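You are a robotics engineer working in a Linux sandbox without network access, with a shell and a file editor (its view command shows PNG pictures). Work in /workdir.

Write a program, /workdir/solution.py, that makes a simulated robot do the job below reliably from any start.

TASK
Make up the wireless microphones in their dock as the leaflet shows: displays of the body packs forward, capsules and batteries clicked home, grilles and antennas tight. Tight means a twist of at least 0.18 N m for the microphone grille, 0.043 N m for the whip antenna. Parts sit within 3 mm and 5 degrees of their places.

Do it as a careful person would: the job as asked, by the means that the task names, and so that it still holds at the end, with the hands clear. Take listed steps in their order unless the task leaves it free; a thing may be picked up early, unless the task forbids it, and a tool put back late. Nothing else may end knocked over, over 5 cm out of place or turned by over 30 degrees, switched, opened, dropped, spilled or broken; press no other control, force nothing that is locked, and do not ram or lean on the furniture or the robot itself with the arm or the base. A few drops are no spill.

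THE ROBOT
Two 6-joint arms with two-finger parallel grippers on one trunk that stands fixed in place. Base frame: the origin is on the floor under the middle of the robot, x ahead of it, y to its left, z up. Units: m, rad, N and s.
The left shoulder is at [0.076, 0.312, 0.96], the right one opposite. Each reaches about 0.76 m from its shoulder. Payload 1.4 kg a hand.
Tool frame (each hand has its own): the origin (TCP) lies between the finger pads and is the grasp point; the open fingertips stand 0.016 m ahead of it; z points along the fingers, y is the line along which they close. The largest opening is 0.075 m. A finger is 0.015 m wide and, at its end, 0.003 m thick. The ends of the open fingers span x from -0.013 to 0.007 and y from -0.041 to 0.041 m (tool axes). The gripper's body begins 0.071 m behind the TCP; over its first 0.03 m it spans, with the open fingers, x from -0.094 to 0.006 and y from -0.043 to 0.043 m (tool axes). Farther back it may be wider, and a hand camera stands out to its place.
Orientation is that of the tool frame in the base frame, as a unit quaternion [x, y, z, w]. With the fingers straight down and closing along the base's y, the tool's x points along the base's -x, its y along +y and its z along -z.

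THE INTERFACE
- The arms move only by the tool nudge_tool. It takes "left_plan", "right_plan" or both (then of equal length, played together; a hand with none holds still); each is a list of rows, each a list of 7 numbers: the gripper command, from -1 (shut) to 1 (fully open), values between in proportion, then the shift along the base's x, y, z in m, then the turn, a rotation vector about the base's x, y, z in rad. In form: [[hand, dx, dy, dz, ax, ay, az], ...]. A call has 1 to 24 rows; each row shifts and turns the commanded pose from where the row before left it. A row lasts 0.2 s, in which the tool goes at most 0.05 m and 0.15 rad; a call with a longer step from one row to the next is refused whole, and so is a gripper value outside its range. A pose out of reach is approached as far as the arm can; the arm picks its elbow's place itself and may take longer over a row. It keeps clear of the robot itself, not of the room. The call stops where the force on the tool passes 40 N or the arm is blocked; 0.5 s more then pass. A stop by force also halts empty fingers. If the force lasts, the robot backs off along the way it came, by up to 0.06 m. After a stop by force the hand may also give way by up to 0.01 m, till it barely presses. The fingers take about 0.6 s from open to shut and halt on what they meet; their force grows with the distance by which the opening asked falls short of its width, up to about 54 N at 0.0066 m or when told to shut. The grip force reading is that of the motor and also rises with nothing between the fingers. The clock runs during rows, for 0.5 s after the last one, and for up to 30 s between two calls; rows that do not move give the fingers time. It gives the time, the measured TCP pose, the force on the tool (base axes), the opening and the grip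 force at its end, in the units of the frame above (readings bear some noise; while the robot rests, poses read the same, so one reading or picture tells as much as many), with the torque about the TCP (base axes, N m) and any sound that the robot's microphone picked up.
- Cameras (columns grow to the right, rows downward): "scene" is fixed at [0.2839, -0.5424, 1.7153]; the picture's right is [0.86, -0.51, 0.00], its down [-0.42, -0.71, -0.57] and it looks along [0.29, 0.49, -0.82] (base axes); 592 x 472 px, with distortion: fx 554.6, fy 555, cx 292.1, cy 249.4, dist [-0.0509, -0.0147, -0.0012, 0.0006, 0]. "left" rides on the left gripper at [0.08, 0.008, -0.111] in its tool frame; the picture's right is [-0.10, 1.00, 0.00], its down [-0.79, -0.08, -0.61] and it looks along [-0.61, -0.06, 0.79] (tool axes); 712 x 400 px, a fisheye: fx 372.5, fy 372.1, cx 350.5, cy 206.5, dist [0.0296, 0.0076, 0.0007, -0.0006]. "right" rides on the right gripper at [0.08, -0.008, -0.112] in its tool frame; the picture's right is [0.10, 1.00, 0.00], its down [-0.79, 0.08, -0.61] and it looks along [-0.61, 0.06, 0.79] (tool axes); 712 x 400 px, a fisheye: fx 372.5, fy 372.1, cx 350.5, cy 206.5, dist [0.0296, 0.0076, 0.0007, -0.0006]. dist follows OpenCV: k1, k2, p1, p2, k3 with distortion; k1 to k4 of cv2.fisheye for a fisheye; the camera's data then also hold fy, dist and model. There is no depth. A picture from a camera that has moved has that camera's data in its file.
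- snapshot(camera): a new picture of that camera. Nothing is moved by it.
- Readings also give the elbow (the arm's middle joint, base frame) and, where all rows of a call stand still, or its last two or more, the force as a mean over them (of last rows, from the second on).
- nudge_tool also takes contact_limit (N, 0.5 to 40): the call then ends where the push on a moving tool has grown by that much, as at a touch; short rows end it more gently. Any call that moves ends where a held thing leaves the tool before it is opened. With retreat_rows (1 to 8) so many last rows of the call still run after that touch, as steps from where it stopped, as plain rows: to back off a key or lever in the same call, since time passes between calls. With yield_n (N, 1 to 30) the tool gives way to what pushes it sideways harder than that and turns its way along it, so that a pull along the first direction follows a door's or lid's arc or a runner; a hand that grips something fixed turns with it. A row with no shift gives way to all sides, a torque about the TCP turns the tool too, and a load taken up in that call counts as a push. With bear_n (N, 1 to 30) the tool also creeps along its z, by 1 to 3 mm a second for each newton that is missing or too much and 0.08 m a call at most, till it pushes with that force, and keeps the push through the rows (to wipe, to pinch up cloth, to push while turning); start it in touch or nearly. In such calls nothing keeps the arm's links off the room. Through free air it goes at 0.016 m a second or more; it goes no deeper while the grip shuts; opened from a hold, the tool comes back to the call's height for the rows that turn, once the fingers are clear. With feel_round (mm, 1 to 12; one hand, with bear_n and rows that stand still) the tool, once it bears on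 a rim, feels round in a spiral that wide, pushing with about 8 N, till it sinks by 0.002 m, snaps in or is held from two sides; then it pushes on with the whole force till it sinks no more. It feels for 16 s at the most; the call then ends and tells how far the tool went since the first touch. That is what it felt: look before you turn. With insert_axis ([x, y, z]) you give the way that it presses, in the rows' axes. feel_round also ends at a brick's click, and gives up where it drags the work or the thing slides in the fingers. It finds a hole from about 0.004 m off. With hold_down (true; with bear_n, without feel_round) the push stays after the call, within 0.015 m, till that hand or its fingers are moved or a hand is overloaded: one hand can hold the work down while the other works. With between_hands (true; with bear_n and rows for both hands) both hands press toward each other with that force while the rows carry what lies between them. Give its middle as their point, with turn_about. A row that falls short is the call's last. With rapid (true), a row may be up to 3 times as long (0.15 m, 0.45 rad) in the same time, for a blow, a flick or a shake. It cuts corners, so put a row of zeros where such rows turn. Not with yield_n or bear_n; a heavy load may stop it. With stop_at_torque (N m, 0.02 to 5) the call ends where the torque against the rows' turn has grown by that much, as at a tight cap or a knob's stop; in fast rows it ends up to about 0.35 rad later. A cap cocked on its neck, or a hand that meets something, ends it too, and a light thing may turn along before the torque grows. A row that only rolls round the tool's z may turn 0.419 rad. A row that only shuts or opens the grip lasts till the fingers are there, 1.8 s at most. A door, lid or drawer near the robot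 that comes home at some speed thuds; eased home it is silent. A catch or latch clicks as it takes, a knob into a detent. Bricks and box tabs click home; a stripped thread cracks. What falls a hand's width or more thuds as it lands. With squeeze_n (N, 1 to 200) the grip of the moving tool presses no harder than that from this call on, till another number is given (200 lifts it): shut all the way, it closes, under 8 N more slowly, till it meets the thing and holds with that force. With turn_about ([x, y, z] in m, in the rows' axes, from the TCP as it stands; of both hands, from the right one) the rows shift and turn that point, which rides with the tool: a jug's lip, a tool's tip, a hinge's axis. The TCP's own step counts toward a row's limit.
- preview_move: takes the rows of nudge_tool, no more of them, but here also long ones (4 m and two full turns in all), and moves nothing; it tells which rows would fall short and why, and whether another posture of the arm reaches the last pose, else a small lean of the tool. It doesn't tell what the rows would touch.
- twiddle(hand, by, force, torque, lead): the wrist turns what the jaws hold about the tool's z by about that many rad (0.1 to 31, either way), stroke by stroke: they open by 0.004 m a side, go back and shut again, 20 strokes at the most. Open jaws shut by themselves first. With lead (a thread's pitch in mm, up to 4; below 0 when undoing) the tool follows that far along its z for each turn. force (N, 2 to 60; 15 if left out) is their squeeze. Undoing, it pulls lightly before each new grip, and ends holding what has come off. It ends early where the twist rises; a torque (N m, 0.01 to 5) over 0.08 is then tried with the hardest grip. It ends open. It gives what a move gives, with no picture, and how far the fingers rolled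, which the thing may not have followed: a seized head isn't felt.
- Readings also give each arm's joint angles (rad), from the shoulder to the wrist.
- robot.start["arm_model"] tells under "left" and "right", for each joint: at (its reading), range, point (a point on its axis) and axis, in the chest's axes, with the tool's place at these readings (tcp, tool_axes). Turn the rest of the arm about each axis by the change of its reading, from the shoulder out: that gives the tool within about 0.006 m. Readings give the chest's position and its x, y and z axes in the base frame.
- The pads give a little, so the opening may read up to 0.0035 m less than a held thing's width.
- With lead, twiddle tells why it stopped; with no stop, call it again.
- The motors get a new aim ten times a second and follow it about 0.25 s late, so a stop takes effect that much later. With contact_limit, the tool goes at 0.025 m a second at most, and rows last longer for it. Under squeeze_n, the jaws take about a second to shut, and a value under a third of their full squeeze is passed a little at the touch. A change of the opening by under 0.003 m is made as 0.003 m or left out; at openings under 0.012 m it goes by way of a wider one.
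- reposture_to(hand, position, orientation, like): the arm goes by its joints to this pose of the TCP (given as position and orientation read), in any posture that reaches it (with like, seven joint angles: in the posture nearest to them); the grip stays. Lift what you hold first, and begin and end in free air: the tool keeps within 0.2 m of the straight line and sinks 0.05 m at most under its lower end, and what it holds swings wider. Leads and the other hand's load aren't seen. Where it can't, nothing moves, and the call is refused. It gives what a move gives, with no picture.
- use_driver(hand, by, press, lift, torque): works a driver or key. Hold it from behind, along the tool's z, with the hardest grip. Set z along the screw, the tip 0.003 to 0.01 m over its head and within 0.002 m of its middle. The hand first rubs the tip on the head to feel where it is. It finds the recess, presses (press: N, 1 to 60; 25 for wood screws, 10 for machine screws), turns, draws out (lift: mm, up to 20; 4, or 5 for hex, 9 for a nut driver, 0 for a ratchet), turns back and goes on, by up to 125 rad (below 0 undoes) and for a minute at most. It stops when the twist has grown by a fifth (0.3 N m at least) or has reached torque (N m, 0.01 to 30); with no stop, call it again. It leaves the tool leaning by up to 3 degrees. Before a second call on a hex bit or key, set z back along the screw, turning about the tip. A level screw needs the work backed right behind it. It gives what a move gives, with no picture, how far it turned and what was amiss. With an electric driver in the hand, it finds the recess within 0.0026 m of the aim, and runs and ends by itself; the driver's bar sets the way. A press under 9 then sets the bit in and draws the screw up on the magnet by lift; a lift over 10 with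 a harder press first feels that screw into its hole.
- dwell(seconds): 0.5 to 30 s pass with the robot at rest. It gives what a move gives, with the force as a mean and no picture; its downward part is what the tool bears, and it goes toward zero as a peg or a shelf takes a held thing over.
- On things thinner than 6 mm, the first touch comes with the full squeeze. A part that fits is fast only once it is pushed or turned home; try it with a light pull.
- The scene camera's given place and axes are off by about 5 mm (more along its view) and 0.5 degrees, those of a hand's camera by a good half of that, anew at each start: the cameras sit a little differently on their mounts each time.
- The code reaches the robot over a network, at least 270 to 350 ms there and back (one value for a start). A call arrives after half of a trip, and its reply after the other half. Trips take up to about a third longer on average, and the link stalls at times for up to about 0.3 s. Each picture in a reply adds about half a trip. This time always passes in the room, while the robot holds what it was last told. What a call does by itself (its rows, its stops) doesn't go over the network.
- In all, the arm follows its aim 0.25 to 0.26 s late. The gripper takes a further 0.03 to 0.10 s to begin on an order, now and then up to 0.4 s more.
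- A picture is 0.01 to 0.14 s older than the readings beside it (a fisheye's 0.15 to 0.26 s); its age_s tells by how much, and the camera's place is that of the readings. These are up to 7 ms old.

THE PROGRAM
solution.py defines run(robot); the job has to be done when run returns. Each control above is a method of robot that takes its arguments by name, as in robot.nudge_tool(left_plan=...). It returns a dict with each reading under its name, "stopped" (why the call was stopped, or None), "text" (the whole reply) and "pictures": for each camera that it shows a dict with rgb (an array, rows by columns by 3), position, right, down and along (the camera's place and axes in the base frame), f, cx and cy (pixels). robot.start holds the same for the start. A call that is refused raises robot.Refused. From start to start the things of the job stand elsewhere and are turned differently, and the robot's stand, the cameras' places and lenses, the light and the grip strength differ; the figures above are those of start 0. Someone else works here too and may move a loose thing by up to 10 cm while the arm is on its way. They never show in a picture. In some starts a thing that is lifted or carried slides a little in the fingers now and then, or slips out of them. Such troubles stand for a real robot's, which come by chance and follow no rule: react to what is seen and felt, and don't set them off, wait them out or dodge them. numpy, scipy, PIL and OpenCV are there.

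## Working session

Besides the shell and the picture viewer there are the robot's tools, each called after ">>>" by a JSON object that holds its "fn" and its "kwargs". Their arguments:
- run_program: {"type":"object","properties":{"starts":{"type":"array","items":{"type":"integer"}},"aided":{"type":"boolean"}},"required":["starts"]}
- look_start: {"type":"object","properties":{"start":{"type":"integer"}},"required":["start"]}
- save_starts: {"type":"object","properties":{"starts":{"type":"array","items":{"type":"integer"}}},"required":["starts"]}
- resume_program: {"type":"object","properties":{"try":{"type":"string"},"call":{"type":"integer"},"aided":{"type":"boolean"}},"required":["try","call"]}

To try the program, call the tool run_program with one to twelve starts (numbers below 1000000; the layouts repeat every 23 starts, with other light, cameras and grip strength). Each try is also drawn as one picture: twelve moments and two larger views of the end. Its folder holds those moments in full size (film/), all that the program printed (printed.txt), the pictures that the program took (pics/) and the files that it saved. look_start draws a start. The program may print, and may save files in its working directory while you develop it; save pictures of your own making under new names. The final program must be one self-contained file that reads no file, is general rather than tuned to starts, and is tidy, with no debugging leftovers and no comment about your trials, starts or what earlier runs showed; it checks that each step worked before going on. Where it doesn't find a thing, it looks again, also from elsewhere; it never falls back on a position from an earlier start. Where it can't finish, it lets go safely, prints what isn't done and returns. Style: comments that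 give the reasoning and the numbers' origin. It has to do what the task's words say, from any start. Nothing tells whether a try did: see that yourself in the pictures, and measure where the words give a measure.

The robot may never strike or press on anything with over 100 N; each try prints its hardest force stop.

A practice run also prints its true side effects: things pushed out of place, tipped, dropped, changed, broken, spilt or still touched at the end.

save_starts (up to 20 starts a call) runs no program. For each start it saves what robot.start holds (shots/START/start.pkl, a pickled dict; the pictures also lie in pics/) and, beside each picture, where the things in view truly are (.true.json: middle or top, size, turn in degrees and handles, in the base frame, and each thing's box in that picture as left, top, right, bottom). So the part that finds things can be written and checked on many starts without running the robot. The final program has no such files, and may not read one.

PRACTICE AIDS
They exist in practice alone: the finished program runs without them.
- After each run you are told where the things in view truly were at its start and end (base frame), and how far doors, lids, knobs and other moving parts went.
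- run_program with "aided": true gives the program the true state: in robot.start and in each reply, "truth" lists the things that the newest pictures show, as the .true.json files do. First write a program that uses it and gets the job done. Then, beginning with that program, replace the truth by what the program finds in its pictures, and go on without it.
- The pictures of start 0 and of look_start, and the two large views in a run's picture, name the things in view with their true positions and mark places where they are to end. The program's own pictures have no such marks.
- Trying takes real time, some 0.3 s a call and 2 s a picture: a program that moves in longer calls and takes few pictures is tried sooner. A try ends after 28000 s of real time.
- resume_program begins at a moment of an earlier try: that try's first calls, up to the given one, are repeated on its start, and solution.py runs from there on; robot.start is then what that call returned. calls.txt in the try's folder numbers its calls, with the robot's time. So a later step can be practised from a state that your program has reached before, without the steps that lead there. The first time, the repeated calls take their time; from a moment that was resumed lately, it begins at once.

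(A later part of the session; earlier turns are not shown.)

```bash
cd /workdir && wc -l src/*.py dev/dry.py
```

```text
   159 src/a_geometry.py
   222 src/b_shapes.py
   322 src/c_vision.py
   194 src/c_vision2.py
   322 src/d_arm.py
   384 src/e_sight.py
   193 src/e_world.py
   191 src/f_plan.py
   394 src/g_skills.py
   272 src/h_fitting.py
   157 src/h_making_way.py
   217 src/i_job.py
    77 dev/dry.py
  3104 total
```

```bash
cd /workdir && cat dev/dry.py && cat dev/dryall.sh && cat src/h_making_way.py
```

```text
# kinematic dry run of the whole job from a surveyed state: python3 dev/dry.py [-v] [-fP] layouts...
import os; os.environ['OPENBLAS_NUM_THREADS']='1'
from fnd import *
import traceback
STARTS={n%23:n for n in (23,24,25,26,27,28,30,31,32,33,34,50,52,58,59,60,61,62,64,65,66,67,68,40)}
class DryRobot:
    class Refused(Exception): pass
    def __init__(s,start): s.start,s.n,s.t,s.truth,s.looks=start,0,0.,None,0
def surveyed(L):
    """A job whose world is the replayed survey of layout L."""
    p=f'/workdir/dev/cache/{L}.pkl'
    if not os.path.exists(p):
        if L==17: w=World(Fake(17)); w.bare=pickle.load(open('/workdir/dev/cache/16.pkl','rb'))[3]
        else: w=replay(STARTS[L])
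        things_from_truth(w,w.robot.truth) if w.lost else None
        for t in w.all(ANTENNA): t.parent or t.rest_on(w.all(HOLDER)[0],inverse(w.all(HOLDER)[0].T)@t.T,RESTING)
        st=dict(w.robot.start); st.pop('truth',None)
        pickle.dump((st,w.estimate.x,w.estimate.cov,w.bare,[(t.name,t.T,t.parent is not None) for t in w.things],[(a.base.T,) for a in w.arms]),open(p,'wb'))
    st,x,cov,bare,things,_=pickle.load(open(p,'rb')); job=Job(DryRobot(st)); w=job.world; w.bare=bare
    n=next(i for i in range(len(x)) if i==np.r_[np.arange(len(x))[w.arms[1].play]].max())+1
    w.estimate.x[:n]=x[:n]
    for name,T,on in sorted(things,key=lambda t:t[2]):
        t=next(t for t in w.lost if t.name==name); w.lost.remove(t); w.things.append(t); t.grain=0
        H=w.all(HOLDER)[0] if on else None
        t.rest_on(H,inverse(H.T)@T if on else T,RESTING)
    for a in w.arms: a.set_read(tool_at(a.side,a.home)); a.q=a.goal=a.command=a.home; a.aim=a.read
    w.all(DOCK)[0].seat=job.dock; job.dock.done=True
    return job,w
def seat_it(w,seat,thing):
    thing.seat=seat; thing.rest_on(seat.below.part,seat.home,seat.fit.play); seat.done=True
S=type('S',(),dict(w=None,p=0,rng=None,log=[],hidden={},v=False))
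def note(*a,**k):
    s=' '.join(map(str,a))
    if S.v: print(s) if not s.startswith(('   stroke sq','   hop','   set in','   lowered','   seen','   creep','   result','CHECK')) else 0
    elif (not s.startswith((' ','==','CHECK')) or s.startswith(('  relocate','  drag l','  drag rig'))) and s not in S.log: S.log.append(s[:24] if 'reloc' in s else s)
def d_look(w,arm=None):
    w.robot.t+=1.5; w.robot.n+=1; w.robot.looks+=1
    view=w.view=View(arm.lens if arm else w.robot.start['pictures']['scene'],(arm.camera if arm else w.scene).T)
    for t,T in list(S.hidden.items()):
        if view.shows(view.project(T[:3,3])) and arm:
            del S.hidden[t]
            if t in w.lost: w.lost.remove(t); w.things.append(t)
            t.rest_on(None,T,RESTING)
    return {t:(50,.9) for t in w.things if w.in_view(view,t)}
def d_play(a,rows,**o): a.robot.t+=.2*len(rows)+.9*(len(rows)//24+1); a.robot.n+=len(rows)//24+1
def put(a,q): a.q=a.goal=np.array(q); a.read=tool_at(a.side,a.q)
def d_follow(a,path,speed=1.,push=None,free=True,rest=0):
    P=np.vstack([a.q,path]); d_play(a,a.rows(path,speed,push)); w=S.w
    if free:
        fine=np.vstack([np.linspace(p,q,int(abs(q-p).max()/.03)+2) for p,q in zip(P,P[1:])])
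        r=np.concatenate([w.room(a,fine[k:k+100],a.width) for k in range(0,len(fine),100)])
        if r.min()<min(-.002,r[0]-.001): 
            q=fine[r.argmin()][None]; who=max([None]+w.things,key=lambda t:w.room(a,q,a.width,instead={t:None})[0])
            note('HIT %s %.0f at %d/%d in %s'%(who and who.name,r.min()*1e3,r.argmin(),len(r),'<'.join('%s'%f.name for f in traceback.extract_stack()[-2:-6:-1])))
    put(a,path[-1])
    if a.load and len(P)>1 and abs(P[-1]-P[0]).max()>.3 and S.rng.random()<S.p and not a.load.seat:
        t=a.load; c=w.places(t); T=c[S.rng.integers(len(c))]; S.hidden[t]=T; a.width=0; note('(slip %s)'%t.name)
    elif free and S.rng.random()<S.p/30: note('(held back)'); raise Trouble('injected')
def d_trim(a,change): d_play(a,[0,0]); put(a,a.q+change)
def d_open(a,width): a.grip=float(np.clip(2*width/WIDEST-1,-1,1)); a.width=min(width,WIDEST); d_play(a,[0]*3); a.torque=np.zeros(3); a.partner.torque=np.zeros(3)
def d_shut(a,sq): a.grip=-1.; a.width=a.width if a.load else 0; d_play(a,[0]*6)
def d_grip(h,a,t,width,sq):
    a.shut(sq); a.width=width-.002; a.torque=np.array([0,0,.05+.4*(sq>20)])
def d_press(h,a,tool,point): a.robot.t+=15; put(a,a.joints(tool)); return True
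def stub():
    G['print']=note; G['checkpoint']=lambda *a:0
    World.look=d_look; Arm.follow,Arm.trim,Arm.open_to,Arm.shut,Arm.play_rows=d_follow,d_trim,d_open,d_shut,d_play
    Hands.grip=d_grip; Fitter.press=d_press
if __name__=='__main__':
    stub(); S.v='-v' in sys.argv; S.p=next((float(a[2:]) for a in sys.argv if a.startswith('-f')),0)
    first=next((int(a[2:]) for a in sys.argv if a.startswith('-s')),0)
    for L in (int(a) for a in sys.argv[1:] if a[0]!='-'):
        job,w=surveyed(L); S.w,S.log,S.hidden,S.rng=w,[],{},np.random.default_rng(L+int(S.p*1000)); t0=time.process_time()
        for seat in job.seats[1:first]: seat_it(w,seat,min(job.loose(seat),key=lambda t:np.linalg.norm(t.middle-seat.at(0)[:3,3])))
        try: job.work()
        except Exception: S.log.append('CRASH '+traceback.format_exc()[-700:])
        print('L%d cpu %.0f t %.0f looks %d:'%(L,time.process_time()-t0,w.robot.t,w.robot.looks),' | '.join(S.log),flush=True)
#!/bin/sh
cd /workdir; O=""; L=""; for a in "$@"; do case $a in -*) O="$O $a";; *) L="$L $a";; esac; done; L=${L:-$(seq 0 22)}
echo $L | tr ' ' '\n' | xargs -P2 -I{} python3 dev/dry.py $O {} 2>&1 | grep -v "^   register\|^[0-9]" | cut -c1-${W:-500} | sort -V


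# ----------------------------------------------------------------------------
# Making way, where no grasp brings a part to its seat
# ----------------------------------------------------------------------------
FINGERTIP = np.array([1.5, 0, 16.5]) * MM
SKEWS, SKEW_GAP = np.array([-45, -30, -15, 15, 30, 45]) * DEG, 26 * MM


def trailed(thing, hitch, pull):
    """The poses of a thing, from first to last, while a point of it is pulled along. It swings behind that point as a trailer does."""
    poses, inertia = [thing.T], (0.75 * thing.shape.radius) ** 2
    for k in range(8):
        at = hitch + pull * k / 8
        lever = (at - place(poses[-1], thing.shape.centre)) * [1, 1, 0]
        poses.append(shift(at + pull / 8) @ rot_z(np.cross(lever, pull / 8)[2] / (inertia + lever @ lever)) @ shift(-at) @ poses[-1])
    return np.array(poses)


class Mover(Fitter):
    def relocate(self, thing, places):
        """Put a loose thing at one of these places, if need be by a grasp that isn't square to it. Gives whether it could be taken."""
        for options in ({}, {'gap': RELEASE_GAP}, {'gap': SKEW_GAP, 'skews': SKEWS}):
            start = Station(self.world, thing, thing.T, **options).check()
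            cost = start.best() + start.grasps.cost
            if cost.min() < NO:
                a, g = np.unravel_index(cost.argmin(), cost.shape)
                print('  relocate', thing.name, options, cost.min())  # DEV
                self.pick(self.world.arms[a], thing, start, g)
                self.set_aside(self.world.arms[a], places)
                return True
        return False

    def blockers(self, thing, seat):
        """The fewest loose parts without which a thing could be brought to its seat."""
        def works_without(parts):
            with self.world.supposing(dict.fromkeys(parts)):
                return self.plan(thing, seat)

        def distance(part):
            return min(np.linalg.norm(part.middle - spot) for spot in (thing.middle, seat.at(0)[:3, 3]))

        parts = [t for t in self.world.things if t.loose and t.shape in GRASPS and t is not thing and distance(t) < 0.3]
        if not works_without(parts):
            return []
        # An antenna stands poorly outside its holder, so it is moved only if it must be.
        for part in sorted(parts, key=lambda part: (part.shape is not ANTENNA, -distance(part))):
            if len(parts) > 1 and works_without(set(parts) - {part}):
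                parts.remove(part)
        return parts

    def hooks(self, thing):
        """Ways to set the shut fingertips into a hollow of a thing or behind it, as (arm, tool pose, hitch), the best first.

        Rolled on its side, the hand keeps its camera off the table and so reaches farther than for a grasp.
        """
        world, found = self.world, []
        top = place(thing.T, thing.shape.skin)[:, 2].max()
        hitches = place(thing.T, [(*xy, 0) for xy in POCKETS]) if thing.shape is DOCK else [thing.middle]
        beyonds = np.array([0, 7]) if thing.shape in HOLLOW else np.arange(15, 70, 6)
        for arm, hitch in product(world.arms, hitches):
            outward = np.arctan2(*(hitch - BASE[arm.side])[1::-1])
            for heading in outward + np.arange(-60, 61, 20) * DEG:
                tilt, roll, beyond, depth = (a.ravel() for a in np.meshgrid(
                    np.r_[0:50:15, 50:74:3] * DEG, np.array([-90, -60, 0, 60, 90]) * DEG, beyonds * MM, np.array([4, 6, 9, 15]) * MM))
                tools = (shift(*hitch[:2], top) @ rot_z(heading) @ shift(beyond, 0, -depth) @ leaning(0, tilt)
                         @ rot_z(roll) @ shift(-FINGERTIP))
                q = arm.joints(tools)
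                cost = strain(q) - 200 * depth + 20 * beyond + tilt
                usable = np.nonzero(np.isfinite(cost))[0]
                if len(usable):
                    cost[usable[world.room(arm, q[usable], 0, low=True, partner=(arm.partner.home, WIDEST)) < 0]] = NO
                found += [(cost.min(), arm, tools[cost.argmin()], hitch)] * int(cost.min() < NO)
        return [hook[1:] for hook in sorted(found, key=lambda hook: hook[0])]

    def plan_drag(self, thing, outlook, lengths):
        """The best (arm, tool pose, pull, the thing's last pose) of the shortest that make `outlook()` finite, or None."""
        world, hooks = self.world, self.hooks(thing)
        others = [(t.shape, t.T) for t in world.things if t.root is not thing]
        table = CELLS[world.bare][:, :2]

        def hand_is_clear(arm, tool, pull, poses):
            for share, T in zip(np.linspace(0, 1, 5), poses[::2]):
                q = arm.joints(shift(share * pull + np.outer([0, 0.03], UP)) @ tool)
                with world.supposing({thing: T}):
                    if strain(q).max() == NO or world.room(
                            arm, q, 0, instead={thing: None}, low=True, partner=(arm.partner.home, WIDEST)).min() < 0:
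                        return False
            return True

        for length in lengths:
            plans = []
            for angle, hitch in product(np.arange(0, 360, 15) * DEG, np.unique([hook[2] for hook in hooks], axis=0)):
                pull = length * rot_z(angle)[:3, 0]
                poses = trailed(thing, hitch, pull)
                room = nearest(place(poses, thing.shape.skin), np.zeros(len(thing.shape.skin)), others)
                if room.min() < min(room[0] - MM, 0.008) or not inside(table, place(poses[-1:], thing.shape.centre)[:, :2], 0.05).all():
                    continue
                # A solid thing follows only when the fingers draw it toward the wrist.
                hook = next(((arm, tool) for arm, tool, at in hooks if np.array_equal(at, hitch)
                             and (thing.shape in HOLLOW or angle_between(-pull, tool[:3, 2] * [1, 1, 0]) < 20 * DEG)
                             and hand_is_clear(arm, tool, pull, poses)), None)
                with world.supposing({thing: poses[-1]}):
                    plans += [(outlook(), *hook, pull, poses[-1])] if hook else []
            best = min(plans, key=lambda plan: plan[0], default=[NO])
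            print('  drag', thing.name, len(hooks), length, np.array([plan[0] for plan in plans]))  # DEV
            if best[0] < NO:
                return best[1:]
        return None

    def drag(self, thing, outlook, lengths):
        """Slide a thing over the table to where `outlook()` is least. Gives whether there was a way to."""
        plan = self.plan_drag(thing, outlook, lengths)
        if plan is None:
            return False
        arm, tool, pull, end = plan
        hook, travel = inverse(thing.T) @ tool, end @ inverse(thing.T)
        print('  drag', arm.side, 'tilt %.0f' % (np.arccos(-tool[2, 2]) / DEG), 'roll %.0f' % (arm.joints(tool)[5] / DEG), place(tool, FINGERTIP) * 1e3, pull * 1e3, gap(end, thing.T) * 1e3, tr(self.world, thing))  # DEV
        self.park(arm.partner)
        arm.shut(10)
        self.travel(arm, arm.joints(shift(0, 0, 0.03) @ tool))
        for lift in (0.02, 0.012):
            self.expect(arm, thing)
            tool = shift(place(thing.T, place(hook, FINGERTIP)) - place(tool, FINGERTIP)) @ tool
            arm.go(shift(0, 0, lift) @ tool, within=1.5 * MM, point=FINGERTIP)
        # The soft arm would ride up over the thing and lag behind its aim, so it bears down and ahead.
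        force = 4 * (unit(pull) - UP) if thing.shape is DOCK else -1.2 * UP
        shares = np.r_[0, 0, np.linspace(0, 1, int(np.linalg.norm(pull) / 0.008)), 1]
        tools, firmness = shift(np.outer(shares, pull)) @ tool, np.r_[0, 0.5, np.ones(len(shares) - 4), 0.5, 0]
        thing.move_to(travel @ thing.T)
        thing.grain = np.inf
        thing.shake(10)
        arm.follow(arm.joints(tools), speed=0.2, free=False, push=[(k * force, place(T, FINGERTIP)) for k, T in zip(firmness, tools)])
        print('   dragged', gap(arm.T, tools[-1]) * 1e3)  # DEV
        self.relax(arm)
        self.withdraw(arm, shift(0, 0, 0.035) @ arm.T)
        arm.open_to(0.03)
        self.clear_up(thing)
        print('   now', gap(thing.T, end) * 1e3, tr(self.world, thing))  # DEV
        return True

    def make_way(self, things, seat):
        """Move a part that stands in the way, else one of the things itself, to a better place. Gives whether anything was done."""
        world = self.world

        def grasp_cost(thing):
            return min(Station(world, thing, thing.T, **options).check().cost.min() + toll
                       for options, toll in (({}, 0), ({'gap': SKEW_GAP, 'skews': SKEWS}, 2)))

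        for thing in things:
            for part in self.blockers(thing, seat):
                self.clear_up(part)
                spots = np.array([thing.middle, seat.at(0)[:3, 3]])[:, :2]
                if self.relocate(part, [T for T in world.places(part) if np.linalg.norm(T[:2, 3] - spots, axis=1).min() > 0.22]):
                    return True
        return any(self.relocate(thing, [T for T in world.places(thing) if np.linalg.norm(T[:3, 3] - thing.middle) > 0.1])
                   or self.drag(thing, lambda: grasp_cost(thing), (0.08, 0.14, 0.2, 0.26)) for thing in things if thing.loose)
```

```bash
cd /workdir && sed -i 's/^def d_grip(h,a,t,width,sq):/def d_grip(h,a,t,width,sq,excess=0):/' dev/dry.py && cat dev/build.sh && dev/build.sh dev/full.py && python3 dev/lint.py; cat src/i_job.py
```

```text
#!/bin/sh
cd /workdir; cat src/[a-y]_*.py dev/dbg.py "$@" > solution.py; python3 -m py_compile solution.py


# ----------------------------------------------------------------------------
# The job
# ----------------------------------------------------------------------------
TURN = 2 * np.pi
THREAD = 3 * TURN
# The squeezes for running a part down and for tightening it, and the twist that has to be read: what the task
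# asks for, and as much again as such a reading is unsure.
SCREWS = {GRILLE: (10, FULL_SQUEEZE, 0.18 + 0.08), ANTENNA: (6, 30, 0.043 + 0.04)}
ATTEMPTS = 6


class Job(Mover):
    def __init__(self, robot):
        super().__init__(World(robot))
        world = self.world
        self.dock = Seat(world, 'the', DOCK, None)
        channels = ('CH1', 'CH2', 'CH3', 'CH4')
        # The seats in the leaflet's order. Their places are measured from parts that sit home.
        handles = [Seat(world, name, HANDLE, self.dock, (*xy, 10)) for name, xy in zip(channels, SOCKETS)]
        packs = [Seat(world, name, shape, self.dock, (x, y + 0.5, 10))
                 for name, shape, (x, y) in zip(channels[2:], (BLACK_PACK, BEIGE_PACK), POCKETS)]

        def pair(shapes, below, at):
            return [Seat(world, seat.name[:3], shape, seat, at) for shape, seat in zip(shapes, below)]

        self.seats = ([self.dock] + handles + pair((RED_RING, BLUE_RING), handles, (0, 0, 135))
                      + pair([CAPSULE] * 2, handles, (0, 0, 155.5)) + pair([GRILLE] * 2, handles, (0, 0, 147))
                      + packs + pair([ANTENNA] * 2, packs, (22, 0, 82.5)) + pair([BATTERY] * 2, packs, (-8.8, 0, 33.6)))
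        self.missing = set()  # what a whole search has not found

    def loose(self, seat):
        return [thing for thing in self.world.all(seat.shape) if thing.seat is None]

    def outlook(self, seats):
        """The cost of the hardest of these seats if they are filled in turn, with no loose part in the way."""
        world, worst = self.world, 0
        spare = [t for t in world.things if t.seat is None and t.shape in FITS]
        with world.supposing(dict.fromkeys(spare)):
            for seat in seats:
                thing = next((t for t in spare if t.shape is seat.shape and t.seat is None), None)
                if thing and seat.below.part and not seat.part and worst < NO:
                    worst = max(worst, next((cost for goal in seat.stations(thing) if (cost := goal.check().cost.min()) < NO), NO))
                    thing.seat, thing.parent = seat, seat.base
                    thing.move_to(seat.at(0))
                    world.things.append(thing)
        return worst

    def bring_within_reach(self, seat):
        """Slide the dock a little if this seat is out of the hands' reach. It is drawn by an empty pocket, so
        before a pack goes in, all later seats are thought of too."""
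        later = self.seats[self.seats.index(seat):]
        for seats in ([later] if seat.shape in (BLACK_PACK, BEIGE_PACK) else []) + [[seat]]:
            if self.outlook(seats) < NO:
                return
            self.clear_hands(put_down=True)
            if self.drag(self.dock.part, lambda: self.outlook(seats), (0.04, 0.07, 0.1, 0.14)):
                break
        if self.outlook([seat]) == NO:
            raise Trouble('no hand reaches its place')

    def take_up(self, seat):
        """Get a loose part into a hand that can seat it. Gives that arm and the part's spin on the seat."""
        for _ in range(4):
            loose = sorted(self.loose(seat), key=lambda t: np.linalg.norm(t.middle - seat.at(0)[:3, 3]))
            if not loose:
                raise Trouble('it is nowhere to be seen')
            self.bring_within_reach(seat)
            if taken := self.fetch(loose, seat):
                return taken
            if not self.make_way(loose, seat):
                break
        raise Trouble('no grasp brings it to its place')

    def mount(self, seat):
        """Bring a loose part to its seat and leave it there. A capsule is clicked home while still held."""
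        arm, spin = self.take_up(seat)
        arm.heard, thing, height = '', arm.load, seat.fit.landing
        try:
            self.insert(arm, seat, spin)
        except Trouble:
            # A part that is stuck in its seat, or has slipped into it, is best left there and looked at.
            aside, above, _ = seat.miss(thing)
            if arm.load and aside < 7 * MM and above < seat.fit.entry + (0.015 if self.slipped(arm) else -0.008):
                self.relax(arm)
                self.leave_in(arm, seat, spin, height)
            raise
        if seat.shape is CAPSULE:
            seat.clicked = self.clicked(arm) or self.press(arm, self.tool_for(arm, seat.at(height) @ spin), thing.local[:3, 3])
            height = 0
        elif seat.shape is ANTENNA:
            self.park(arm.partner)
            spins = spin @ rot_z(-np.arange(5, 31, 5) * DEG)
            arm.follow(arm.joints(self.tool_for(arm, seat.at(height - MM) @ spins)), speed=0.6, free=False)
            spin = spins[-1]
        self.leave_in(arm, seat, spin, height)

    def screw(self, seat):
        """Run a part down its thread lightly, then turn it hard till two strokes have read the twist that it needs.

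        Its pocket holds a pack, but a handle spins freely in its socket. Leant on at the grille, it binds there
        with ten times the force. The hand leans along the dock and bears down, so that this neither tips nor slides.
        """
        light, firm, wanted = SCREWS[seat.shape]
        along = self.dock.part.T[:3, 0] * (seat.shape is GRILLE)
        strokes = Strokes(self, seat.part, along)
        while seat.turned + 2 * (strokes.high - strokes.low) < 0.85 * THREAD:
            strokes.stroke(light, gauged=False)
        friction = np.clip(np.mean([strokes.stroke(light) for _ in range(2)]), 0.02, 0.1)
        tight, start = 0, seat.turned
        while tight < 2 and seat.turned < start + 2.5 * TURN:
            newtons = 7 if seat.turned < 1.25 * THREAD else 9
            force = newtons * (along - 1.15 * UP) if along.any() else None
            tight += strokes.stroke(firm, force=force) - friction > wanted and seat.turned > THREAD
        strokes.leave()
        seat.part.origin = shift(0, 0, -seat.miss(seat.part)[1]) @ seat.part.origin
        seat.part.loosen(spread_of((0, 0, 1), 0))
        seat.base.jolt(2.5)
        self.confirm(strokes.arm, seat.part)
        if tight < 2:
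            raise Trouble('the %s did not come tight' % seat.name)

    def complete(self, seat):
        if seat is self.dock:
            if not self.world.all(DOCK):
                raise Trouble('it is nowhere to be seen')
            self.world.all(DOCK)[0].seat = seat
            return
        if seat.below.part is None and seat.below is not self.dock:
            self.complete(seat.below)
        self.clear_up(seat.base.root)
        if seat.part is None:
            seat.clicked, seat.turned = False, 0.0
            self.mount(seat)
        if seat.shape in PRESSES:
            seat.clicked = seat.clicked or self.press_with_fingertips(seat)
            if not seat.clicked:
                raise Trouble('the %s did not click' % seat.name)
        elif seat.shape in SCREWS:
            self.screw(seat)
        elif not seat.sits():
            # No click or twist vouches for this part, and one view may mislead.
            self.inspect(seat.part)
            if not seat.sits():
                seat.part.seat = None
                raise Trouble('the %s does not sit in its place' % seat.name)
        print('   result', np.array(seat.miss(seat.part)) / [MM, MM, DEG], vs_truth(self.world, seat.part))  # DEV

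    def clear_hands(self, put_down=False):
        """After trouble: let go of what is only gripped, lift what is held, and bring both arms home."""
        world = self.world
        for turn, arm in product(range(4), world.arms):
            try:
                if arm.grip == -1 and not arm.load:
                    arm.open_to(arm.width + RELEASE_GAP + 1.5 * MM)
                if turn < 1 + bool(arm.load):
                    continue
                if arm.load and (put_down or not arm.parked):
                    self.check_load(arm)
                    if world.room(arm, arm.q[None], arm.width, loaded=True)[0] < 3 * MM:
                        T = arm.T
                        self.creep(arm, lambda height, T=T: shift(0, 0, height) @ T, 0.04, 3)
                    if put_down:
                        self.set_aside(arm)
                self.park(arm)
            except Trouble as trouble:
                print(trouble)

    def attend_to(self, seat):
        """Make a few attempts at a seat. What has gone astray might stand in the way, so it is sought first."""
        world = self.world
        for arm in world.arms:
            arm.reserve = 0
        for _ in range(ATTEMPTS):
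            print('== %s  t=%.0f' % (seat.name, self.world.robot.t))  # DEV
            try:
                if set(world.lost) - self.missing or not (seat.part or self.loose(seat)):
                    self.take_stock()
                    self.missing = set(world.lost)
                self.complete(seat)
                seat.done = True
                checkpoint(self.world.robot, self)  # DEV
                return
            except Trouble as trouble:
                print('%s: %s' % (seat.name, trouble))
                self.clear_hands()
                world.look()
        self.clear_hands(put_down=True)

    def ready_for(self, seat):
        """Nothing goes over a part that isn't in place yet."""
        earlier = self.seats[:self.seats.index(seat)]
        return all(other.done for other in earlier if other is seat.below or (seat.shape is GRILLE and other.below is seat.below))

    def review(self):
        """Look once more at each part that shows. What is gone from its place has to be done again."""
        for seat in self.seats[1:]:
            try:
                if seat.done and seat.part and seat.shape in (GRILLE, ANTENNA, BATTERY):
                    self.inspect(seat.part)
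            except Trouble as trouble:
                print(trouble)
            seat.done = seat.done and seat.part is not None

    def work(self):
        for _ in range(2):
            for seat in self.seats:
                if not seat.done and self.ready_for(seat):
                    self.attend_to(seat)
            self.review()
            if all(seat.done for seat in self.seats):
                break
        self.clear_hands(put_down=True)
        for seat in self.seats:
            if not seat.done:
                print('not done:', seat.name)
```

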